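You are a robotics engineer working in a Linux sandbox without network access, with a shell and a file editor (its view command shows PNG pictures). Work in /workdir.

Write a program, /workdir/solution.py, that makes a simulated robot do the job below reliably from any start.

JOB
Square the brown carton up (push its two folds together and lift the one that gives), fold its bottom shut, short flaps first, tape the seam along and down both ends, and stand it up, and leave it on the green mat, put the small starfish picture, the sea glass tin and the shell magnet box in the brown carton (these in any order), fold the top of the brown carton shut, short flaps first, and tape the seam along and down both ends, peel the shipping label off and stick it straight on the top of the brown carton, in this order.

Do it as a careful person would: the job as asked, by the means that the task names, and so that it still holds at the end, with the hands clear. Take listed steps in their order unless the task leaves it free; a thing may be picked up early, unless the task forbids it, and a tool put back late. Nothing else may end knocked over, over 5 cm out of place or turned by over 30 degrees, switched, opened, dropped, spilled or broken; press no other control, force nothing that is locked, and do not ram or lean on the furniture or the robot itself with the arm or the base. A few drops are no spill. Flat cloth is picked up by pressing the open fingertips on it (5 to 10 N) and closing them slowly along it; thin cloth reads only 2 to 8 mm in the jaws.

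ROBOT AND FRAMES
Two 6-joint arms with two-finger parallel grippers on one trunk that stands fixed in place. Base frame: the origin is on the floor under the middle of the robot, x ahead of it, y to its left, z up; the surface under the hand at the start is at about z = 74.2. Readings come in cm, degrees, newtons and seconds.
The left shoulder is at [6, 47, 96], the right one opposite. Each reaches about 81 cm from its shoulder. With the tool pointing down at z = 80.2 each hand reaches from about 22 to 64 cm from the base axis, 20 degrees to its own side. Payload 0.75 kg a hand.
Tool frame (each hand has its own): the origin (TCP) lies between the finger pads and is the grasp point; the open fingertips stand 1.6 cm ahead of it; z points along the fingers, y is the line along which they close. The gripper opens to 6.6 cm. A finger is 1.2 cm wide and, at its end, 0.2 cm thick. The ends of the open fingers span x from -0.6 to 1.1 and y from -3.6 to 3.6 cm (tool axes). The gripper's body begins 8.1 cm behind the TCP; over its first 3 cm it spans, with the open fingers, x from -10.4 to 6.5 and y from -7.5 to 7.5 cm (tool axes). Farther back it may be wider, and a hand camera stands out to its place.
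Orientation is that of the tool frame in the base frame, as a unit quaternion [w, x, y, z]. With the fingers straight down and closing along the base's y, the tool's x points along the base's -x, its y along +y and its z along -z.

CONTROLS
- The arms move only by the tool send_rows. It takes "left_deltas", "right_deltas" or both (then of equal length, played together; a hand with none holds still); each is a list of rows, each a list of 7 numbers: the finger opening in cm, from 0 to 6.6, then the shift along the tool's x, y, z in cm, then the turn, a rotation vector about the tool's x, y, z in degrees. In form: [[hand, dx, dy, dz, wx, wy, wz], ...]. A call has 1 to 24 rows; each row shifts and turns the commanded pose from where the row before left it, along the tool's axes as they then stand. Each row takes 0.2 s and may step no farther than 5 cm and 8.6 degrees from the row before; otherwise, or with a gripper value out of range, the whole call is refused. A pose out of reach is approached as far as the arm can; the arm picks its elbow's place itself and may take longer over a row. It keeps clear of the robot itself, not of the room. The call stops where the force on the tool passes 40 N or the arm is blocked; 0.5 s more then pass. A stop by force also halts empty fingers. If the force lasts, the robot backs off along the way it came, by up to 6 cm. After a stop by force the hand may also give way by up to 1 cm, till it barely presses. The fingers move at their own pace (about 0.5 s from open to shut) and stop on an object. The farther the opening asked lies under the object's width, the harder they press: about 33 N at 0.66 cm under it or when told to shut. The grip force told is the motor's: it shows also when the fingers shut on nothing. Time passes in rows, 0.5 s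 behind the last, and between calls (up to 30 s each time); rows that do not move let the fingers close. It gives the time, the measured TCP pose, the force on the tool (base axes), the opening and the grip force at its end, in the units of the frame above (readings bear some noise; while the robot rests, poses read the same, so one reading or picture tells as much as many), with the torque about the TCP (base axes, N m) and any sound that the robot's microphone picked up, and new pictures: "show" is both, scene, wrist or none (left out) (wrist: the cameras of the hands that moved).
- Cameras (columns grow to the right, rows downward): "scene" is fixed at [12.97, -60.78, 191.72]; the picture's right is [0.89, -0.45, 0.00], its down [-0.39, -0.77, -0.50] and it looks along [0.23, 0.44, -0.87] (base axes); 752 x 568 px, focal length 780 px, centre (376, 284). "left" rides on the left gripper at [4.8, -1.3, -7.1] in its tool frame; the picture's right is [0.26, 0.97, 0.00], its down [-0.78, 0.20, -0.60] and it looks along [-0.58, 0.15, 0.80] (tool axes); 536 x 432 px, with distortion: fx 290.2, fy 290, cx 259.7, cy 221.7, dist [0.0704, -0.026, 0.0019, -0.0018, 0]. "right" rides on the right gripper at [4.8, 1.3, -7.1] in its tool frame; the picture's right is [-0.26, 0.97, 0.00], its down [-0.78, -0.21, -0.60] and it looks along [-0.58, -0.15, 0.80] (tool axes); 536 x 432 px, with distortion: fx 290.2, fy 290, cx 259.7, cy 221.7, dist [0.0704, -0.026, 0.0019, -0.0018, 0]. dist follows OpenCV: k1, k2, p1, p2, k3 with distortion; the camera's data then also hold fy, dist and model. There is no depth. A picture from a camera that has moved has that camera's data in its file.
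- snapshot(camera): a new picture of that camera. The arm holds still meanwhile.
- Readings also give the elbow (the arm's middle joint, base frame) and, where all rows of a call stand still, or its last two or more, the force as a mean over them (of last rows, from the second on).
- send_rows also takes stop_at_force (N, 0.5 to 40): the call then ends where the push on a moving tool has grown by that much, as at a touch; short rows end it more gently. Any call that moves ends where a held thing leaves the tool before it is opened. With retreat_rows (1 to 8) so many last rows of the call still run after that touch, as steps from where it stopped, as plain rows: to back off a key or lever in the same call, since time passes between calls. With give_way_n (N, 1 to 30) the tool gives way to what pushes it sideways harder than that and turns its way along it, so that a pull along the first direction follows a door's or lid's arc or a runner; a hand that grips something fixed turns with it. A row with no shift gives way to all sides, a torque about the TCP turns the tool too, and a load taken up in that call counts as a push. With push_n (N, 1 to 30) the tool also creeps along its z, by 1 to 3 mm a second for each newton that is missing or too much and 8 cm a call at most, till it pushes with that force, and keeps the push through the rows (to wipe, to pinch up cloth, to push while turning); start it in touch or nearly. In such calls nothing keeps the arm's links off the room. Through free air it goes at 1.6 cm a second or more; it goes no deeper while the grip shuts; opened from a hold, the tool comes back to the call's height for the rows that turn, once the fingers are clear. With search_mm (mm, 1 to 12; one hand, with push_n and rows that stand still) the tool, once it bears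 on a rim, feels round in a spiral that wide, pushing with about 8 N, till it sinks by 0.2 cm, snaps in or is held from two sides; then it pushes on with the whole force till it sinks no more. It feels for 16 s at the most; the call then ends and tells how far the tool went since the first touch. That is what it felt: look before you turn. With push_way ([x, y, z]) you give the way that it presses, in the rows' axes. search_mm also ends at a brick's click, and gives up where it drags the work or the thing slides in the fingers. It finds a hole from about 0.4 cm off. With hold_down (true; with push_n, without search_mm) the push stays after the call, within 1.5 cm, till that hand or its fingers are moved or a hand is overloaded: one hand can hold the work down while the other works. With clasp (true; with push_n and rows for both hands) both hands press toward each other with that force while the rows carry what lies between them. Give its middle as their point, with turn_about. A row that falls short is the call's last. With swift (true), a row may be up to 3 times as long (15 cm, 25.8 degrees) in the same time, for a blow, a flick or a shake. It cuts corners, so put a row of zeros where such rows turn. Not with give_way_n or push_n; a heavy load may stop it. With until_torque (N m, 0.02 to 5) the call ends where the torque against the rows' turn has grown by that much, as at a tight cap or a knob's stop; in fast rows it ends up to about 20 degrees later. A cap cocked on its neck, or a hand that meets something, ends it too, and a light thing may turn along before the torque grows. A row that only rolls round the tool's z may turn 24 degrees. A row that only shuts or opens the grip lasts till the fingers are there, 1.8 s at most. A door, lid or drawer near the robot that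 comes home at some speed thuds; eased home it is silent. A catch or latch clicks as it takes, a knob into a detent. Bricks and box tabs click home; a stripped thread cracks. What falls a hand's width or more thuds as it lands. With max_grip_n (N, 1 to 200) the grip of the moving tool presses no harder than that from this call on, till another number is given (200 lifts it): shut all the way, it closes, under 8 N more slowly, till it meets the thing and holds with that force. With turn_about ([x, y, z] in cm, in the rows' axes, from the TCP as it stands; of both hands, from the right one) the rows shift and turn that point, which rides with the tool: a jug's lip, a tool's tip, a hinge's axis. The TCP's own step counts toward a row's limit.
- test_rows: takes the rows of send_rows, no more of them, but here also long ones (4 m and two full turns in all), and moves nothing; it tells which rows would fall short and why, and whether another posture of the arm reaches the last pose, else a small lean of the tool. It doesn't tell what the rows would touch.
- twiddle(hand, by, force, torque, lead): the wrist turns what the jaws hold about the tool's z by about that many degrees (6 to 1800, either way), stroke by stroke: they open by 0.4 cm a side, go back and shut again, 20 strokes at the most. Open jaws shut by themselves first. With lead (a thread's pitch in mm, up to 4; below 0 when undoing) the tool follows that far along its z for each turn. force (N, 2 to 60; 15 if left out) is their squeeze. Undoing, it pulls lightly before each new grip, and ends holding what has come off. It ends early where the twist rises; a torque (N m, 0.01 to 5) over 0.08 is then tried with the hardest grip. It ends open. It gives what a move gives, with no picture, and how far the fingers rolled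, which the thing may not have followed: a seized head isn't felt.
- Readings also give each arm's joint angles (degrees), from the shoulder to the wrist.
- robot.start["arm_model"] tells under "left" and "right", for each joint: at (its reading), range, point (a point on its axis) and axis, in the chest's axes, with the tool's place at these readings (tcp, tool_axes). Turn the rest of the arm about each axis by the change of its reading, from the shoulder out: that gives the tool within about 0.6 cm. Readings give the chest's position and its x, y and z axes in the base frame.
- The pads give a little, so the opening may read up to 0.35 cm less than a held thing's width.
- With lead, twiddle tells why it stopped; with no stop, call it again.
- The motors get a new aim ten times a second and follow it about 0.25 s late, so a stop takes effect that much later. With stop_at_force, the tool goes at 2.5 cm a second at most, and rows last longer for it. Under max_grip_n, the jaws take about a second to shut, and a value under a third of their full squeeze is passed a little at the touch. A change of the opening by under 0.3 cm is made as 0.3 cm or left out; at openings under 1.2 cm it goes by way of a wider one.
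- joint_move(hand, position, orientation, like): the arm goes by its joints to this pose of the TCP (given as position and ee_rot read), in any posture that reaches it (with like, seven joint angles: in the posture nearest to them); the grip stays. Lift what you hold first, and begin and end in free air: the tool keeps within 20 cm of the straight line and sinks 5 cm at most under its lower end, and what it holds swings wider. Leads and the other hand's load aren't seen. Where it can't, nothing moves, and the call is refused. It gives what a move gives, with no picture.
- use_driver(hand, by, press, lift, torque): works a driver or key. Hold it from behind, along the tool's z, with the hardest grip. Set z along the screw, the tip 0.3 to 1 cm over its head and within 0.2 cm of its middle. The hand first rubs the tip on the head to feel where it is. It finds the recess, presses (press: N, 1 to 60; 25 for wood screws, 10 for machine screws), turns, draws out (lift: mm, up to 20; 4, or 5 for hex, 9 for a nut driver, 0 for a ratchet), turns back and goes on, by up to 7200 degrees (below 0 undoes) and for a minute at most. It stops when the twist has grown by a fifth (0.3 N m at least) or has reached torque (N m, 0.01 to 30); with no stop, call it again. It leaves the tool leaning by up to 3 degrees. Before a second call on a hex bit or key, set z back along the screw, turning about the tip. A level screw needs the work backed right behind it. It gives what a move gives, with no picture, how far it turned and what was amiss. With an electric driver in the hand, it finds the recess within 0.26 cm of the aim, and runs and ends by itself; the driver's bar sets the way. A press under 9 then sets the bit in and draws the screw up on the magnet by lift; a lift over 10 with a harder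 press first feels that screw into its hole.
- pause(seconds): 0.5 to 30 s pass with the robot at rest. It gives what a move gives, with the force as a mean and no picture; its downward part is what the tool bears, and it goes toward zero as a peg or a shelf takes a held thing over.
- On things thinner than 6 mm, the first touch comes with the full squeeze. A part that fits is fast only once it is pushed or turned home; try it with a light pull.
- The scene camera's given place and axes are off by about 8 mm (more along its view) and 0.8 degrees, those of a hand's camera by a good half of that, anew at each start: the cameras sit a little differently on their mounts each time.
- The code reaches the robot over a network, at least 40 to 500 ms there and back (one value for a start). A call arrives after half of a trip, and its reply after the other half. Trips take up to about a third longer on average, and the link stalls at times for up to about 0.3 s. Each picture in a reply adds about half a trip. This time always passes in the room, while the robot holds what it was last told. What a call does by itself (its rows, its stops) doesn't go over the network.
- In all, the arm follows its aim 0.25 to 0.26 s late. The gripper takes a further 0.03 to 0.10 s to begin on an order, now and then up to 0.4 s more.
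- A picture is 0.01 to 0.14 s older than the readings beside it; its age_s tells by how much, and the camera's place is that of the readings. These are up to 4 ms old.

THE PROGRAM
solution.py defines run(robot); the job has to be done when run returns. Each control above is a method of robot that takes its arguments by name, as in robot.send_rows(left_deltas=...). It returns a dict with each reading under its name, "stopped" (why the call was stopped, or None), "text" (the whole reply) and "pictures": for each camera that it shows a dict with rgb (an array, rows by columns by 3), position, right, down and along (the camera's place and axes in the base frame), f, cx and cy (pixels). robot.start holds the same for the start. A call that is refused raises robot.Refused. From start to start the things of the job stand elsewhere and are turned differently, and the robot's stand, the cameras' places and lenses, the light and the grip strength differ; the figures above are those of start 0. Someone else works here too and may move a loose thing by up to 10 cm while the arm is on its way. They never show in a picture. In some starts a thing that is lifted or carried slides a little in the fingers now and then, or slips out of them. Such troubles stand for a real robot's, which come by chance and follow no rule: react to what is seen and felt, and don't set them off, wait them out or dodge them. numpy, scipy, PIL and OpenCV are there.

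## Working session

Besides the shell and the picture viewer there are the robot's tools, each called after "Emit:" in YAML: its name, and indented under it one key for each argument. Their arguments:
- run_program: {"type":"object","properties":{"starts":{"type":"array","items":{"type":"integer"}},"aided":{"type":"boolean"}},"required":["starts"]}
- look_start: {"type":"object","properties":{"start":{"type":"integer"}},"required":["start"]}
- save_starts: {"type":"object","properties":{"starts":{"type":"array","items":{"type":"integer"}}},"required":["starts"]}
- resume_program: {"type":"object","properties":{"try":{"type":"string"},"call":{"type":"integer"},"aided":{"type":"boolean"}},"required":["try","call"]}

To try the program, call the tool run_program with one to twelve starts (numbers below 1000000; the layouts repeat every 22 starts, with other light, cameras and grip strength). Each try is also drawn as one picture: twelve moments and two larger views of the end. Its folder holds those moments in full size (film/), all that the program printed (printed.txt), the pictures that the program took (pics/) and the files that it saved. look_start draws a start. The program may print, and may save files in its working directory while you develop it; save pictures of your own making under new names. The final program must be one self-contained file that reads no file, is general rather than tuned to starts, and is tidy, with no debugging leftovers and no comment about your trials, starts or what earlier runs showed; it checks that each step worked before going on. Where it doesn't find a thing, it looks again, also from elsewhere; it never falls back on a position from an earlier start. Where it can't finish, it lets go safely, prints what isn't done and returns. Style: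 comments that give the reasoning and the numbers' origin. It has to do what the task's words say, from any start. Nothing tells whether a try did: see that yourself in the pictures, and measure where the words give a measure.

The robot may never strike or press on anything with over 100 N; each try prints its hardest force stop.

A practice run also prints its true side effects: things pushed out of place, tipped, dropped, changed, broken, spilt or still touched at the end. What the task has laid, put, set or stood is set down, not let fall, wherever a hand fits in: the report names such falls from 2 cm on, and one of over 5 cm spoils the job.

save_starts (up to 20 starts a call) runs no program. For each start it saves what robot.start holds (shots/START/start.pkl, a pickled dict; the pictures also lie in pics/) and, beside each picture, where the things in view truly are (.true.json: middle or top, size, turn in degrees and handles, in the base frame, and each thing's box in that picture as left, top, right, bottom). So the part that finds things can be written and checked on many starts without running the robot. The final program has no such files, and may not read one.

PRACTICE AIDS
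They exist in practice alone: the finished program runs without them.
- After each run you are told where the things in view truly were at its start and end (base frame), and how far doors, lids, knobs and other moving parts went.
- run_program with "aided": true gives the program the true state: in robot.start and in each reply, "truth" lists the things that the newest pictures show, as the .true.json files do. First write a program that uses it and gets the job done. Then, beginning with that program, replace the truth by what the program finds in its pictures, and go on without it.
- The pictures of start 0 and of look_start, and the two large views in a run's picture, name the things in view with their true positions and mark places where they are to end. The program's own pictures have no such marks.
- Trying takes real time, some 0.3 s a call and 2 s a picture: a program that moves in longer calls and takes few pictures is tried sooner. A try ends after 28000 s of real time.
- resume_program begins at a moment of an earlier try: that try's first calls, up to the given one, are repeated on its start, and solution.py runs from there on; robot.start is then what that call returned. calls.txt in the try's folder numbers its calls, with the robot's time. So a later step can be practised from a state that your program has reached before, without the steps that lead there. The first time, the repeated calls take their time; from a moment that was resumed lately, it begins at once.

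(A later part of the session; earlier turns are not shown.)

```bash
cd /workdir; cat src/c_view.py src/d_things.py src/e_calib.py
```

```text
# ----------------------------------------------------------------------------
# Pictures: colour maps, and the fit of a painted model to them.
# ----------------------------------------------------------------------------
def ramp(value, low, high):
    return np.clip((value - low) / (high - low), 0, 1)


def tones(log):
    """Log colour as brightness, at half weight because shadows change it, and two ratios that they do not."""
    return log.mean(-1) / 2, log[..., 0] - log[..., 1], log[..., 2] - log[..., 1]


class View:
    """A picture, straightened to that of a pinhole camera, and the camera's pose."""

    def __init__(self, picture):
        f = picture["f"]
        self.K = np.array([[f, 0, picture["cx"]], [0, picture.get("fy", f), picture["cy"]], [0, 0, 1]])
        self.rgb = cv2.undistort(np.ascontiguousarray(picture["rgb"]), self.K, vec(*picture.get("dist", [0] * 5)))
        self.pose = pose(picture["position"], axes(picture["along"], x=vec(*picture["right"])))
        self.clear = cv2.erode(np.float32(self.rgb.max(2) > 0), np.ones((7, 7)), borderValue=0)
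        log = np.log(cv2.GaussianBlur(self.rgb.astype(np.float32), (0, 0), 0.7) + 8)
        self.shade, self.redness, self.blueness = _, red, blue = tones(log)
        # The cameras' colour casts move the ratios by under 0.1.
        self.card = ramp(red - blue, 0.2, 0.4)  # carton 0.55, tape 1.0, table and paper under 0.2
        self.orange = ramp(red - blue, 0.7, 0.9)
        self.blue = ramp(blue - red, 0.3, 0.5) * ramp(blue, 0.1, 0.18)  # the gun's hub and handle
        self.teal = ramp(-red, 0.15, 0.3) * ramp(blue, -0.09, -0.04) * ramp(-blue, -0.2, -0.13)
        green = ramp(-red - blue, 0.2, 0.45) * ramp(-blue, 0.02, 0.07)
        self.green = cv2.morphologyEx(green, cv2.MORPH_CLOSE, np.ones((5, 5)))  # across the mat's grid lines

        self.mat = np.maximum(self.green, self.card / 2)  # under the carton there may or may not be mat

    def hide(self, shapes):
        """Leave out what these parts of the robot may cover, except where it has a thing's colour."""
        coloured = np.maximum.reduce([self.card, self.green, self.blue, self.teal]) > 0.5
        self.clear *= (self.paint([(corners, 1) for corners in shapes]) == 0) | coloured

    def pixels(self, points):
        c = place(inv(self.pose), points) @ self.K.T
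        return c[..., :2] / np.maximum(c[..., 2:], 0.1)

    def at_level(self, pixels, z):
        pixels = np.asarray(pixels, float)
        rays = np.concatenate([pixels, np.ones_like(pixels[..., :1])], -1) @ (self.pose[:3, :3] @ inv(self.K)).T
        return self.pose[:3, 3] + rays * (z - self.pose[2, 3]) / np.minimum(rays[..., 2:], -1e-3)

    def sample(self, image, points, border=cv2.BORDER_CONSTANT):
        uv = self.pixels(points).astype(np.float32).reshape(-1, points.shape[-2], 2)
        out = cv2.remap(image, uv[..., 0], uv[..., 1], cv2.INTER_LINEAR, borderMode=border)
        return out.reshape(points.shape[:-1] + image.shape[2:])

    def outline(self, corners):
        """The convex outline in pixels of a set of corners, without what lies behind the camera."""
        depth = (corners - self.pose[:3, 3]) @ self.pose[:3, 2] - 3
        if depth.min() < 0:
            i, k = np.nonzero((depth[:, None] > 0) & (depth < 0))
            cuts = corners[i] + (corners[k] - corners[i]) * (depth[i] / (depth[i] - depth[k]))[:, None]
            corners = np.vstack([corners[depth > 0], cuts])
        return cv2.convexHull(self.pixels(corners).astype(np.float32))[:, 0] if len(corners) else np.zeros((1, 2))

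    def paint(self, parts, corner=(0, 0), size=None, scale=1.0):
        """The number of the last of the parts, (corners, number), that covers each pixel of a window."""
        image = np.zeros(size or self.clear.shape, np.uint8)
        for corners, number in parts:
            points = (self.outline(corners) + 0.5 - corner) * scale - 0.5
            cv2.fillPoly(image, [np.round(points * 16).astype(np.int32)], number, shift=4)
        return image

    def search(self, kind, centre, reach, turns, cell, hidden=False):
        """Correlate a thing's pattern with the picture seen from above: the best (x, y, turn) and its score."""
        image = np.dstack([getattr(self, name) for name in kind.maps])
        shown = (self.clear > 0) & np.logical_not(hidden)
        image = np.where(shown[..., None], image, np.median(image[shown], 0)).astype(np.float32)
        pattern, corner = kind.pattern(cell)
        spare, best = int(reach / cell), (None, -np.inf)
        xs, ys = (corner[k] + cell * np.arange(-spare, pattern.shape[1 - k] + spare) for k in (0, 1))
        spots = np.stack(np.meshgrid(xs, ys, [kind.level]), -1)[:, :, 0]
        for turn in turns:
            M = level_pose(*centre[:2], turn)
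            seen = cv2.GaussianBlur(self.sample(image, place(M, spots), cv2.BORDER_REPLICATE), (0, 0), 0.2 / cell)
            gain = cv2.matchTemplate(seen, pattern, cv2.TM_CCOEFF) / ((pattern - pattern.mean((0, 1))) ** 2).sum()
            likeness = cv2.matchTemplate(seen, pattern, cv2.TM_CCOEFF_NORMED) ** 2 + 1e-6
            score = 2 * gain * likeness / (likeness + gain ** 2)  # 1 only for the same pattern at the same contrast
            row, column = np.unravel_index(score.argmax(), score.shape)
            if score.max() > best[1]:
                best = vec(*place(M, cell * vec(column - spare, row - spare, 0))[:2], turn), score.max()
        return best

    def find(self, kind, centre, reach, hidden):
        """The pose of a thing within reach of centre, or None if it is not there or not fully in the picture."""
        rough, _ = self.search(kind, centre, reach, kind.turns, 0.4, hidden)
        fine, self.score = self.search(kind, rough, 1.2, rough[2] + np.arange(-7, 7.1, 1), 0.1, hidden)
        corners = np.vstack([corners for corners, _ in kind.at(level_pose(*fine))])
        if self.score < 0.6 or self.sample(self.clear, corners[None]).mean() < 0.7:
            return None
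        return level_pose(*fine)

    def match(self, maps, parts_of, start, spread, levels=(8, 4, 2, 1)):
        """Fit the numbers of a model, known to about spread, so that its parts 1, 2... cover maps 1, 2...

        Gauss-Newton on blurred pictures, from coarse to fine.  Returns the numbers and the share of
        the model's visible area that agrees with the picture.
        """
        p, spread, shape = vec(*start), vec(*spread), np.array(self.clear.shape[::-1])

        def corners(p):
            return np.clip(self.pixels(np.vstack([c for c, _ in parts_of(p)])), -shape, 2 * shape)

        for level in levels:
            at = corners(p)
            low = np.clip(at.min(0) - 5 * level - 3, 0, shape - 8).astype(int)
            size = np.maximum((np.minimum(at.max(0) + 5 * level + 3, shape) - low) // level, 1).astype(int)
            window = np.s_[low[1]:low[1] + size[1] * level, low[0]:low[0] + size[0] * level]

            def shrink(image):
                return cv2.GaussianBlur(cv2.resize(image, tuple(size), interpolation=cv2.INTER_AREA), (0, 0), 1)

            def painted(p):
                image = self.paint(parts_of(p), low, (3 * size[1], 3 * size[0]), 3 / level)
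                return np.array([shrink(np.float32(image == k + 1)) for k in range(len(maps))])

            care = shrink(self.clear[window])
            seen = np.array([shrink((m * self.clear)[window]) for m in maps]) / np.maximum(care, 0.05)
            nudges = [d / 100 for d in np.diag(spread)]
            nudges = [d * min(100, level / max(norm(corners(p + d) - at, axis=1).mean(), 1e-6)) / 2 for d in nudges]
            for _ in range(8):
                model = painted(p)
                slopes = np.array([((painted(p + d) - painted(p - d)) * care).ravel() / (2 * d.sum()) for d in nudges])
                weight = 0.5 * level ** 2  # at full size this trusts each 15 px of outline to 0.7 px
                step = np.linalg.solve(weight * slopes @ slopes.T + np.diag(spread ** -2),
                                       weight * slopes @ ((seen - model) * care).ravel() + (start - p) / spread ** 2)
                p = p + step
                if (np.abs(step) < 0.2 * np.sum(nudges, 0)).all():
                    break
        self.misfit = float((np.abs(seen - model) * care).sum() * level ** 2)
        return p, float((np.minimum(seen, model) * care).sum() / max((model * care).sum(), 20))


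# ----------------------------------------------------------------------------
# The things of the job, as measured in pictures of them.
# ----------------------------------------------------------------------------
MAT = 74.2  # height of the mat's top
HALF_LONG, HALF_SHORT, HALF_WALL, FLAP, CARD = 11.0, 7.5, 4.8, 7.45, 0.35


def slab(xs, ys, zs):
    return np.array([(x, y, z) for x in xs for y in ys for z in np.atleast_1d(zs)], float)


def drum(x, y, radius, zs):
    return np.array([(x + radius * cos(a), y + radius * sin(a), z) for a in range(0, 360, 15) for z in np.atleast_1d(zs)])


def box(xs, ys, top, M=np.eye(4)):
    """An obstacle that stands on the table: its pose and half sizes."""
    low, high = vec(xs[0], ys[0], TABLE), vec(xs[1], ys[1], top)
    return M @ pose((low + high) / 2), (high - low) / 2


class Kind:
    """A thing's looks: convex parts, each with the values that it has in the named maps of a View.

    Its frame lies on the floor, so z is the height that a part has while the thing is on the table.
    Without maps the values are colours, for a light in which the table reads 150.
    """

    def __init__(self, name, level, parts, boxes=(), maps=None, turns=range(0, 360, 10)):
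        self.name, self.level, self.parts, self.boxes, self.turns = name, level, parts, boxes, turns
        self.maps = maps or ("shade", "redness", "blueness")
        self.values = [v if maps else tones(np.log(vec(*v) / 150)) for _, v in parts]

    def at(self, M):
        return [(place(M, corners), int(np.argmax(v)) + 1) for corners, v in self.parts]

    def pattern(self, cell):
        """The thing from above with a rim of table round it, and the place of the first pixel."""
        corners = np.vstack([c[:, :2] for c, _ in self.parts])
        low, size = corners.min(0) - 0.8, np.round((np.ptp(corners, axis=0) + 1.6) / cell).astype(int) + 1
        image = np.zeros((4 * size[1], 4 * size[0], len(self.maps)), np.float32)
        for (c, _), value in zip(self.parts, self.values):
            outline = cv2.convexHull(np.float32((c[:, :2] - low) / cell * 4 + 1.5))
            cv2.fillPoly(image, [np.round(outline * 16).astype(np.int32)], [float(v) for v in value], shift=4)
        return cv2.GaussianBlur(cv2.resize(image, tuple(size), interpolation=cv2.INTER_AREA), (0, 0), 0.2 / cell), low


WHITE = (205, 200, 198)
GREEN_MAT = Kind("green mat", MAT, [(slab((-15, 15), (-22, 22), MAT), [1])], maps=["mat"], turns=range(-30, 31, 3))
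FLAT_CARTON = Kind("carton", 75, [(slab((-18.7, 18.7), (-12.3, 12.3), 75), [1])], maps=["card"], turns=range(-180, 0, 3))
TIN = Kind("sea glass tin", 77.6, [(drum(0, 0, 2.7, 77.6), WHITE), (drum(0, 0, 2.4, 77.6), (95, 160, 170))],
           [box((-2.7, 2.7), (-2.7, 2.7), 77.6)], turns=[0])
MAGNETS = Kind("shell magnet box", 77.2,
               [(slab((-4, 4), (-2.5, 2.5), 77.2), WHITE), (slab((-4, 4), (-2.5, -1), 77.2), (125, 168, 175)),
                (slab((-3.3, 3.3), (0.5, 1.3), 77.2), (150, 148, 148))], [box((-4, 4), (-2.5, 2.5), 77.2)])
PICTURE = Kind("starfish picture", 76.6,  # sky, sea, surf, sand, the starfish and a piece of glass
               [(slab((-5, 5), ys, 76.6), colour) for ys, colour in (((1.2, 2.6), (185, 198, 205)), (
                   (-0.7, 1.2), (140, 178, 190)), ((-1.8, -0.7), WHITE), ((-2.6, -1.8), (220, 200, 170)))]
               + [(place(level_pose(2.3, 0.1, a), slab((0, 2), (-0.5, 0.5), 76.6)), (205, 175, 140)) for a in range(10, 360, 72)]
               + [(drum(-2.8, -0.7, 0.9, 76.6), (135, 188, 165))],
               [box((-5, 5), (-2.6, 2.6), 77.2)])
# x runs from the handle to the roll; the roll's axis is upright while the gun lies on the table.
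GUN = Kind("tape gun", 79, [(slab((-15.35, -2.2), (-2.7, -0.7), (75.8, 77.9)), (1, 0)),
                            (drum(3.9, 0.8, 5.4, (74.6, 79.4)), (0, 1)), (drum(3.9, 0.8, 3.7, 79.6), (1, 0))],
           [box((-15.5, 0), (-3, -0.4), 78.2), box((6, 15.5), (-6.5, 2), 80)]
           + [box((-5.4, 5.4), (-2.7, 2.7), 80, level_pose(3.9, 0.8, a)) for a in (0, 60, 120)], maps=["blue", "orange"])
# The label on its feeder; its end with the bar code stands free from x = -5.7 to -2.2.
LABEL = Kind("shipping label", 81.5,
             [(slab((-2.2, 8), (-5.7, 5.7), 81.5), (65, 65, 78)), (slab((-5.7, 5.7), (-3.8, 3.8), 81.5), WHITE),
              (slab((-4.4, -2.3), (-2.9, 2.9), 81.5), (135, 133, 131)), (slab((-0.8, 0.3), (-3.1, 3.1), 81.5), (190, 150, 145))],
             [box((-2.4, 8.6), (-6, 6), 81.6), box((-5.7, 0), (-3.8, 3.8), 81.6)])
ITEMS = (PICTURE, MAGNETS, TIN)


class Carton:
    """The carton's state.  Its frame has x along the long walls and z toward the flaps that are worked on.

    It lies on a long wall (flat at skew 2, square at 90), or stands on its top flaps, or on its bottom.
    flaps are the angles of the short (-x, +x) and the long flaps (-y, +y): 0 is straight, 90 is shut.
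    """

    def __init__(self, stance, x, y, turn, skew=90, flaps=(0, 0, 0, 0)):
        self.stance, self.x, self.y, self.turn, self.skew, self.flaps = stance, x, y, turn, skew, tuple(flaps)

    def but(self, **changes):
        return Carton(**{**vars(self), **changes})

    def changed(self, p):
        """With x, y, turn, skew and perhaps the flaps changed by these amounts."""
        flaps = np.add(self.flaps, p[4:]) if len(p) > 4 else self.flaps
        return Carton(self.stance, self.x + p[0], self.y + p[1], self.turn + p[2], self.skew + p[3], flaps)

    def squared(self, skew):
        """Opened to this skew while its lower wall stays where it is."""
        return self.changed((*self.frame[:2, 0] * HALF_SHORT * (cos(skew) - cos(self.skew)), 0, skew - self.skew))

    @property
    def frame(self):
        if self.stance == "lying":
            return level_pose(self.x, self.y, self.turn, MAT + CARD + HALF_SHORT * sin(self.skew)) @ pose(R=rot(X, 90))
        foot = FLAP + 0.15 if self.stance == "on flaps" else CARD / 2
        return level_pose(self.x, self.y, self.turn, MAT + foot + HALF_WALL)

    @property
    def rim(self):
        return self.frame @ pose(Z * HALF_WALL)

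    def parts(self):
        across, frame, parts = vec(cos(self.skew), sin(self.skew), 0), self.frame, []
        sides = [(s * HALF_LONG * X, across * HALF_SHORT, s * np.cross(across, Z)) for s in (-1, 1)]
        sides += [(s * HALF_SHORT * across, X * HALF_LONG, s * Y) for s in (-1, 1)]
        for (middle, along, out), angle in zip(sides, self.flaps):
            spans = [(middle - Z * HALF_WALL, Z * 2 * HALF_WALL, out)]
            spans += [(middle + Z * HALF_WALL, (Z * cos(angle) - out * sin(angle)) * FLAP, out * cos(angle) + Z * sin(angle))]
            spans += [(middle - Z * HALF_WALL, -out * FLAP, -Z) if self.stance == "on bottom" else
                      (middle - Z * HALF_WALL, -Z * FLAP, out)]
            for foot, span, face in spans:
                corners = foot + out * CARD / 2 + (SIGNS + (0, 1, 0)) @ np.array([along, span / 2, face * CARD / 2])
                parts.append((place(frame, corners), 2))
        return parts

    def bounds(self):
        corners = place(inv(self.frame), np.vstack([c for c, _ in self.parts()]))
        low, high = corners.min(0), corners.max(0)
        return self.frame @ pose((low + high) / 2), (high - low) / 2

    def boxes(self):
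        """The carton as obstacles; flaps that are spread count by themselves, as a hand may go under them."""
        boxes = [self.but(flaps=np.maximum(self.flaps, 0)).bounds()]
        for angle, (corners, _) in zip(self.flaps, self.parts()[1::3]):
            edges = (corners[[4, 2, 1]] - corners[0]).T / 2
            if angle < -10:
                boxes.append((pose(corners.mean(0), edges / norm(edges, axis=0)), norm(edges, axis=0)))
        return boxes


# ----------------------------------------------------------------------------
# Calibration.  The hands lie degrees off their readings because the joints'
# zeros are off.  The mat's 2 cm grid shows where a hand's camera truly is, so a
# few pictures of it give those errors, and with them the hands' places to 1 mm.
# ----------------------------------------------------------------------------
ARM_DOUBT = vec(1, 0.5, 0.5, 2.5, 1.8, 2.5, 0.6, 0.3, 0.25, 0.3, 0.3, 0.4, 0.4, 0.25, 0.4, 0.4)  # for Arm.adjust
MAT_DOUBT = vec(2, 2, 1)


def read_grid(view, mat, carton):
    """Rays to the grid's lines, the axis across each line and its place on that axis; None if unclear."""
    shade = cv2.GaussianBlur(np.log(view.rgb[..., 0].astype(np.float32) + 8), (0, 0), 0.8)
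    green = cv2.morphologyEx(np.float32(view.green > 0.5), cv2.MORPH_CLOSE, np.ones((9, 9)))
    slope = cv2.Sobel(shade, -1, 1, 0) + 1j * cv2.Sobel(shade, -1, 0, 1)
    real, imaginary, total = (cv2.GaussianBlur(np.float32(a), (0, 0), 2)
                              for a in ((slope ** 2).real, (slope ** 2).imag, abs(slope) ** 2))
    on_line = (cv2.morphologyEx(shade, cv2.MORPH_TOPHAT, np.ones((7, 7))) > 0.2) & (np.hypot(real, imaginary) > 0.8 * total)
    row, column = np.nonzero(on_line & (cv2.erode(green, np.ones((7, 7))) > 0))
    if len(row) < 500:
        return None
    some = np.linspace(0, len(row) - 1, 1500).astype(int)
    row, column, each = row[some], column[some], np.arange(len(some))
    angle = np.arctan2(imaginary[row, column], real[row, column]) / 2
    rays = np.column_stack([column, row, np.ones(len(row))]) @ inv(view.K).T
    normals = np.cross(rays, np.column_stack([-np.sin(angle), np.cos(angle), 0 * angle]))
    normals /= norm(normals, axis=1)[:, None]

    # The lines' directions give the camera's turn, their spacing its height and their phase its place in a cell.
    top = shifted(mat, MAT * Z)
    guess = inv(top) @ view.pose
    R = guess[:3, :3]
    for scale in (0.1, 0.03):
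        across = 1 - np.abs(normals @ R.T)[:, :2].argmin(1)
        R = rot_exp(solve(lambda w: (normals @ (rot_exp(w) @ R).T)[each, 1 - across], np.zeros(3), scale)) @ R
    down = rays @ R.T
    offsets, heights = down[each, across] / -down[:, 2], guess[2, 3] + np.arange(-2.5, 2.5, 0.04)
    waves = np.array([[np.exp(1j * np.pi * h * offsets[across == k]).sum() for k in (0, 1)] for h in heights])
    best = np.abs(waves).sum(1).argmax()
    first = vec(*(guess[:2, 3] + wrap(-np.angle(waves[best]) / np.pi - guess[:2, 3], 2)), heights[best], 0, 0, 0)

    def camera(p):
        return pose(p[:3], rot_exp(p[3:]) @ R)

    def misses(p):
        at, pixel = on_grid(camera(p), rays, across)
        return wrap(at, 2) / pixel

    fit = solve(misses, first, 1.5, 15)
    good = np.abs(misses(fit)) < 2.5
    if good.mean() < 0.8 or min((across[good] == k).sum() for k in (0, 1)) < 150:
        return None

    # Which cell it is, the edges of mat and carton tell.
    parts, wrong = GREEN_MAT.at(mat) + carton.parts(), {}
    for cell in [(dx, dy, 0) for dx in range(-6, 7, 2) for dy in range(-6, 7, 2)]:
        view.pose = top @ pose(cell) @ camera(fit)
        model = view.paint(parts)
        wrong[cell] = ((((model == 1) != (green > 0)) | (model == 2) & (view.card < 0.5)) * view.clear).sum()
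    cell, second = sorted(wrong, key=wrong.get)[:2]
    if wrong[second] < wrong[cell] + 1200:
        return None
    at, _ = on_grid(pose(cell) @ camera(fit), rays, across)
    return rays[good][::4], across[good][::4], 2 * np.round(at[good][::4] / 2)


def on_grid(camera, rays, across):
    """Where rays meet the mat, on the given axes, and the size of a pixel there."""
    down = rays @ camera[:3, :3].T
    far = -camera[2, 3] / down[:, 2]
    return camera[across, 3] + far * down[np.arange(len(rays)), across], far / 290


def calibrate(arms, sightings, mat):
    """Adjust the arms to sightings, (arm, motors, *read_grid()); returns the mat's pose and those that fit."""
    def apply(p):
        for arm, errors in zip(arms, p[3:].reshape(2, -1)):
            arm.adjust(errors * ARM_DOUBT)
        x, y, turn = p[:3] * MAT_DOUBT
        return mat @ level_pose(x, y, turn)

    def misses(p):
        to_mat, out = inv(shifted(apply(p), MAT * Z)), []
        for arm, motors, rays, across, lines in sightings:
            at, pixel = on_grid(to_mat @ arm.fk(motors + arm.zero) @ arm.mount, rays, across)
            out.append((at - lines) / pixel)
        return out

    while True:
        # A picture's pixels share their errors, so each counts as uncertain by 4 px.
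        p = solve(lambda p: np.concatenate([np.concatenate(misses(p)) / 4, p]), np.zeros(35), 5, 5)
        rough = [np.abs(m).mean() for m in misses(p)]
        if max(rough) < 1.6 or len(sightings) < 4:
            return apply(p), sightings
        sightings = [s for s, r in zip(sightings, rough) if r < max(rough)]
```

```bash
cd /workdir; cat src/f_sight.py src/g_square.py
```

```text
# ----------------------------------------------------------------------------
# Looking: where the mat, the carton and the loose things are.
# ----------------------------------------------------------------------------
# What the arms keep off without looking: all that lies low on the table, and the leaflet,
# a tent 27 cm high whose front leans back by 20 degrees from behind the mat.
LOW_THINGS = (pose((55, 0, TABLE)), vec(38, 70, 6))
LEAFLET = (pose((61.5, -10, TABLE), rot(Y, 20)) @ pose((12, 0, 14)), vec(12, 32, 14))
GRID = slab(range(-14, 15, 2), range(-20, 21, 2), MAT)


class Sight(Mover):
    def __init__(self, robot):
        super().__init__(robot)
        self.scene = self.scene_as_told = View(robot.start["pictures"]["scene"]).pose
        self.mat = self.carton = None
        self.places = {}  # {kind: pose} of what lies on the table
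        self.sightings = []  # of the mat's grid
        self.clutter = False  # scene pixels that have the carton's colour but are not the carton

    def things(self, but=None):
        return [LEAFLET] + [(M @ B, half) for kind, M in self.places.items() if kind is not but for B, half in kind.boxes]

    def obstacles(self):
        return [LOW_THINGS] + self.things() + (self.carton.boxes() if self.carton else [])

    def look(self, arm=None):
        """A picture from a hand's camera, or else from the scene camera."""
        name = arm.name if arm else "scene"
        self.take(self.robot.pause(seconds=0.5))
        view = View(self.robot.snapshot(camera=name)["pictures"][name])
        if arm:
            view.pose = arm.read @ arm.mount
            view.hide(arm.shape()[:2] + self.other(arm).shape())
        else:
            view.pose = self.scene
            view.hide(self.left.shape() + self.right.shape())
            view.clear *= np.logical_not(self.clutter & (view.card > 0.2))
        return view

    def find_mat(self):
        """The mat and the flat carton, as the scene camera tells them before it is calibrated."""
        for posture in (PARK, PARK + vec(-30, -25, 0, 0, 0, 0)):
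            for arm in self.arms:
                self.travel(arm, posture)
            view = self.look()
            mat, _ = view.search(GREEN_MAT, (45, 0), 25, GREEN_MAT.turns, 0.5)
            flat, _ = view.search(FLAT_CARTON, mat, 18, FLAT_CARTON.turns, 0.5)

            def parts(p):
                return GREEN_MAT.at(level_pose(*p[:3])) + Carton("lying", *p[3:], skew=2).parts()

            fit, agreement = view.match([view.green, view.card], parts, (*mat, *flat), (2, 2, 4) * 2)
            if agreement > 0.8:
                self.mat, self.carton = level_pose(*fit[:3]), Carton("lying", *fit[3:], skew=2)
                carton = cv2.dilate(view.paint(self.carton.parts()), np.ones((13, 13))) > 0
                self.clutter = cv2.dilate(np.uint8((view.card > 0.2) & ~carton), np.ones((3, 3))) > 0
                return
        raise Trouble("the mat with the flat carton was not found")

    def grid_views(self, arm):
        """Joint angles from which the hand's camera sees much of the grid, each unlike those before."""
        rng, boxes, (M, half), views = np.random.default_rng(len(self.sightings)), self.obstacles(), self.carton.bounds(), []
        spots = place(self.mat, GRID)
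        spots = spots[(np.abs(place(inv(M), spots)) > half + 0.5).any(1)]
        for _ in range(1500):
            way = rot_exp((*rng.normal(size=2) * 22, 0)) @ -Z
            R = axes(way, x=rng.normal(size=3)) @ rot(X, -12)  # the fingers hide the lower part of the picture
            camera = pose(rng.choice(spots) - way * rng.uniform(22, 32), R)
            Q, margin = arm.follow(arm.ik(camera @ inv(arm.mount))[0][rng.integers(2)], [camera @ inv(arm.mount)])
            if margin > 8 and way[2] < -0.75 and arm.clearance(Q, boxes, self.other(arm))[0] > 3:
                x, y, z = place(inv(camera), spots).T
                rays = spots + np.linspace(0, 1, 25)[:, None, None] * (camera[:3, 3] - spots)
                hidden = (np.abs(place(inv(M), rays)) < half).all(2).any(0)
                views.append((Q[0], ((abs(x) < 0.8 * z) & (abs(y + 0.3 * z) < 0.4 * z) & ~hidden).sum()))
        taken = [motors + arm.zero for a, motors, *_ in self.sightings if a is arm]
        for _ in range(min(10, len(views))):
            q, _ = max(views, key=lambda v: v[1] * min([norm(v[0] - t) for t in taken] + [130]))
            taken.append(q)
            yield q

    def calibrate(self, wanted):
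        """Take so many more pictures of the grid with each hand, then set arms and scene camera by them."""
        for arm in self.arms:
            self.park(self.other(arm))
            enough = len(self.sightings) + wanted
            for q in self.grid_views(arm):
                self.travel(arm, q, grip=6.6)
                grid = read_grid(self.look(arm), self.mat, self.carton)
                self.sightings += [(arm, arm.motors, *grid)] if grid else []
                if len(self.sightings) == enough:
                    break
        self.park(*self.arms)
        if not self.sightings:
            raise Trouble("the mat's grid could not be read")
        zeros = [arm.zero for arm in self.arms]
        self.mat, self.sightings = calibrate(self.arms, self.sightings, self.mat)
        for arm, zero in zip(self.arms, zeros):
            arm.q = arm.q + arm.zero - zero
        self.scene = self.scene_as_told
        view, carton = self.look(), self.carton

        def camera(p):
            return self.scene @ pose(p[:3], rot_exp(p[3:6]))

        def parts(p):  # moving the things the other way is the same as moving the camera
            things = GREEN_MAT.at(self.mat) + carton.changed(p[6:]).parts()
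            return [(place(self.scene @ inv(camera(p)), corners), number) for corners, number in things]

        fit, _ = view.match([view.green, view.card], parts, np.zeros(10), (0.8, 0.8, 1.2, 0.8, 0.8, 0.8, 3, 3, 5, 0.5))
        self.scene, self.carton = camera(fit), carton.changed(fit[6:10])

    def find_carton(self, guess=None, skew=0.01, flaps=0.01):
        """Fit the carton to a scene picture; skew and flaps say how far those may be off the guess."""
        view, guess, best = self.look(), guess or self.carton, None
        spread = (4, 4, 10, skew) + (flaps,) * 4 * (flaps > 1)
        # Someone may have moved it by 10 cm: where the fit is poor, begin from places round about.
        for x, y in [(0, 0)] + [(8 * cos(a), 8 * sin(a)) for a in range(0, 360, 60)]:
            start = guess.changed((x, y, 0, 0))
            fit, agreement = view.match([view.green, view.card], lambda p: GREEN_MAT.at(self.mat) + start.changed(p).parts(),
                                        np.zeros(len(spread)), spread, (16, 8, 4, 2, 1))
            if best is None or view.misfit < best[0]:
                best = view.misfit, agreement, start.changed(fit)
            if best[1] > 0.9:
                break
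        if best[1] < 0.8:
            raise Trouble("the carton is not as it should be")
        before, self.carton = self.carton, best[2]
        return max(norm(vec(self.carton.x - before.x, self.carton.y - before.y)), abs(self.carton.turn - before.turn) / 5)

    def look_from(self, arm, spot, far):
        """Look at a spot with a hand's camera, as steeply as the arm allows."""
        options, boxes = [], self.obstacles()
        for tilt in (0, 15, 30, 45):
            for side in range(0, 360, 45 if tilt else 360):
                way = pointing(rot(Z, side) @ X, tilt, Y)[:, 2]
                for turn in range(0, 360, 30):
                    M = pose(spot - far * way, axes(way, x=rot(Z, turn) @ X) @ rot(X, -15)) @ inv(arm.mount)
                    Q, margin = arm.posture([M])
                    if margin > 5 and arm.clearance(Q, boxes, self.other(arm))[0] > 2:
                        options.append(Q[0])
            if options:
                self.travel(arm, min(options, key=lambda q: np.abs((q - arm.q) * SWEEP).sum()), grip=6.6)
                return self.look(arm)
        return None

    def spot(self, view, kind, centre, reach):
        """Find a loose thing in a view.  The mat's edge and the other things could pass for it, so they are left out."""
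        mat = (view.paint(GREEN_MAT.at(self.mat)) > 0) & (view.green > 0.3)
        hidden = cv2.dilate(np.uint8(mat), np.ones((9, 9))) > 0
        M = view.find(kind, centre, reach, hidden)
        if kind is GUN and M is not None:  # its parts lie at different heights, which the flat pattern ignores
            fit, _ = view.match([view.blue, view.orange], lambda p: GUN.at(M @ level_pose(*p)), (0, 0, 0), (1, 1, 4), (4, 2, 1))
            M = M @ level_pose(*fit)
        return M

    def survey(self, arm, kinds):
        """Find things on an arm's side of the table, from several places if need be."""
        scores = {}
        for x, y, far in ((42, 35, 42), (58, 35, 42), (32, 35, 36), (48, 48, 36), (48, 22, 36), (65, 45, 36)):
            spot = vec(x, (y + 8 * (arm is self.right)) * arm.side, TABLE + 3)
            view = self.look_from(arm, spot, far)
            for kind in kinds if view else []:
                M = self.spot(view, kind, spot, 25)
                if M is not None and view.score > scores.get(kind, 0):
                    self.places[kind], scores[kind] = M, view.score
            if all(scores.get(kind, 0) > 0.65 for kind in kinds):
                return
        for kind in kinds:
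            if kind not in scores:
                raise Trouble("the %s was not found" % kind.name)

    def reach_for(self, arm, kind, choose, grip):
        """Bring a hand over a loose thing and look again from there, as it may be moved meanwhile.

        choose gives the path for the thing's pose; its first pose has the thing in the hand's picture.
        """
        for _ in range(5):
            before = self.places[kind]
            path = choose(before)
            self.approach({arm: path}, grip)
            M = self.spot(self.look(arm), kind, before[:2, 3], 12)
            if M is None:
                self.survey(arm, [kind])
                continue
            M = self.places[kind] = pose(M[:3, 3], before[:3, :3]) if kind is TIN else M
            if steps_between(M, before, 1.5, 8) == 1:
                return [M @ inv(before) @ P for P in path]
        raise Trouble("the %s could not be made out from close by" % kind.name)


# ----------------------------------------------------------------------------
# Squaring the carton up and standing it on its top flaps.
# ----------------------------------------------------------------------------
SPRUNG = 76  # the skew that the carton keeps by itself


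class Squaring(Sight):
    def reach_for_carton(self, paths_for, grip, **loose):
        """Bring the hands to the paths for the carton; it may be moved meanwhile, so look again from there."""
        for _ in range(4):
            self.approach(paths_for(self.carton), grip)
            if self.find_carton(**loose) < 1.5:
                paths = paths_for(self.carton)
                self.go({arm: path[0] for arm, path in paths.items()}, 1)
                return paths
        raise Trouble("the carton does not stay in its place")

    def squaring_paths(self, carton):
        """Fingertip poses, in a frame under the middle of the lower wall: the walls are 22 and 15 cm."""
        base = level_pose(carton.x, carton.y, carton.turn, MAT) @ pose(-X * HALF_SHORT * cos(carton.skew))

        def at(x, z, tilt):
            return base @ tip_at(vec(x, 0, z), pointing(X, tilt, -Y))

        def fold(angle, out=0.0):  # the right fold swings round the lower wall's right edge
            radius = np.interp(angle, (2, 10, 30), (15.3, 15.0, 14.4)) + out
            under = np.interp(angle, (30, 60), (0.4, 0))  # level with the fold, the fingertip may slip off over it
            return at(11 + radius * cos(angle), 0.4 - under + radius * sin(angle), np.interp(angle, (10, 45), (-25, -45)))

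        first = carton.skew if carton.skew > 8 else 2
        # The left fingertip stands on the mat; its hand leans back before the left wall rises against it.
        left = [at(-13, 7, 30), at(-12.5, 1.5, 30), at(-12.3, 0, 30), at(-11.3, 0, 30)]
        right = [shifted(fold(first, 2), 6 * Z), shifted(fold(first, 1.5), Z), fold(first, 1.2), fold(first)]
        for angle in np.interp(range(7), (0, 1, 2, 6), (first + 8, first + 17, first + 27, 92)):
            left.append(at(-11.2, 0, np.interp(angle, (50, 92), (30, 45))))
            right.append(fold(angle))
        # Let go at 90 degrees it would fall flat again.  Folded on to 130 it springs back to about 76.
        for angle in (6, 12, 20, 28, 37, 45, 30, 15, 5, 0):
            left.append(at(11 - 21.9 * cos(angle), 0.4 + 21.9 * sin(angle), 45 + angle / 4))
            right.append(at(10.7, 15, -45 - angle / 4))
        left += [at(-12.5, 2, 45), at(-15, 8, 45)]
        right += [at(14.7, 15.3, -45), at(20.7, 19, -45)]
        return {self.left: left, self.right: right}

    def slide_carton(self, goal):
        """Slide the flat or shut carton under two fingertips, which grip it better than the mat does."""
        def paths_for(carton):
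            flat = carton.stance == "lying"
            top = level_pose(carton.x, carton.y, carton.turn, MAT + 0.9) if flat else shifted(carton.rim, CARD * Z)
            spots = ((-10, 0), (11, 0)) if flat else ((-7, 4.5), (7, -4.5))  # beside the tape
            return {arm: [arm.reaching(place(top, (*spot, z))) for z in (6, 2, 0)] for arm, spot in zip(self.arms, spots)}

        for force in (6, 9, 12):
            if norm(vec(self.carton.x - goal.x, self.carton.y - goal.y)) < 1.2 and abs(self.carton.turn - goal.turn) < 4:
                break
            paths = self.reach_for_carton(paths_for, 0)
            start, push = self.carton, {arm: -force * Z for arm in self.arms}
            way = [paths_for(start.changed(share * vec(goal.x - start.x, goal.y - start.y, goal.turn - start.turn, 0)))
                   for share in (0.25, 0.5, 0.75, 1)]
            self.go({arm: path[1:] for arm, path in paths.items()}, 1)
            self.press(push)
            self.go({arm: [paths[arm][2] for paths in way] for arm in self.arms}, 1, 2)
            self.let_up(*self.arms)
            self.go({arm: path[0] for arm, path in way[-1].items()})
            self.find_carton(goal)

    def squaring_place(self):
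        """Where both hands have the most room: mostly aslant, with the right fold beside the gun's slim handle."""
        def room(carton):
            paths = [(arm, path[1:18:2]) for arm, path in self.squaring_paths(carton).items()]
            paths.append((self.left, self.standing_path(carton.squared(SPRUNG))))
            return min(arm.room(path, self.things()) for arm, path in paths)

        places = [self.carton.but(x=x, y=y, turn=turn) for x, turn in ((37, -120), (38.5, -115), (41, -110))
                  for y in (-10, -8.5, -11.5, -7, -13)]
        return max(places, key=lambda carton: min(room(carton), 2))

    def square_up(self):
        left, right = self.arms
        for force in (22, 27, 30):
            if self.carton.skew < 8:
                self.slide_carton(self.squaring_place())
            paths = self.reach_for_carton(self.squaring_paths, 0)
            along = self.carton.frame[:3, 0] * (force if self.carton.skew < 12 else 3)

            def run(first, last, step, **options):
                self.go({arm: path[first:last + 1] for arm, path in paths.items()}, step, **options)

            run(1, 1, 1)
            self.settle(left, right)
            run(2, 2, 0.4, push={left: -4 * Z})
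            self.settle(right)
            run(3, 3, 0.4)
            # Nearly flat, the carton only starts to open under about 20 N; lifted without that it tips as a plank.
            self.press({left: along - 4 * Z, right: -along})
            run(4, 4, 0.4)
            run(5, 6, 0.7, push={left: along / 10 - 2 * Z, right: -along / 10})
            run(7, 10, 0.7, push={left: 0 * Z, right: 0 * Z})
            run(11, 22, 0.7)
            self.carton = self.carton.squared(SPRUNG)
            self.park(right, left)
            self.find_carton(skew=30)
            if self.carton.skew > 60:
                return
        raise Trouble("the carton did not square up")

    def taping_place(self, stance):
        """Where the right arm reaches along the whole seam with the gun: across its line of reach."""
        return Carton(stance, max(40, self.mat[0, 3] - 4), -4, -52)

    def standing_path(self, carton):
        goal = self.taping_place("on flaps")
        at = vec(HALF_SHORT * cos(carton.skew) - 6.5, HALF_SHORT * sin(carton.skew) + CARD / 2, HALF_WALL + FLAP - 2)
        R = axes((sin(20), 0, -cos(20)), x=-X)  # this slant keeps the forearm's roll in range
        # The hand comes in sloping by 12 degrees, which keeps the wrist off the robot's platform.
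        reach = [carton.frame @ pose(at + back * Z, rot(X, -12) @ R) for back in (5, 0)]
        # The carton hangs from the flap's crease and droops, so it is carried high until it is upright.
        return reach + [shifted(blend(carton.frame, goal.frame, share), lift * Z) @ pose(at, R) for share, lift in
                        ((0, 7), (0.2, 11), (0.4, 11), (0.6, 10), (0.8, 8), (1, 5), (1, 1.5), (1, -0.2))]

    def stand_on_top_flaps(self):
        """Take the upper bottom flap between the left fingers and swing the carton upright under it."""
        left = self.left
        for _ in range(3):
            path = self.reach_for_carton(lambda carton: {left: self.standing_path(carton)}, 4, skew=5)[left]
            self.go({left: path[1]}, 1)
            self.settle(left)
            self.set_grip(0, left, max_grip_n=200)
            if left.width > 0.12:
                break
            self.set_grip(4, left)
            self.go({left: path[0]})
        else:
            raise Trouble("the carton's flap could not be gripped")
        self.go({left: path[2:-1]}, 2, 5)
        self.settle(left)
        self.go({left: path[-1]}, 0.5)
        self.set_grip(4, left)
        self.go({left: left.aim @ pose(-7 * Z)})
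        self.carton = self.taping_place("on flaps").but(skew=self.carton.skew)
        self.park(left)
        self.find_carton(skew=8)
```

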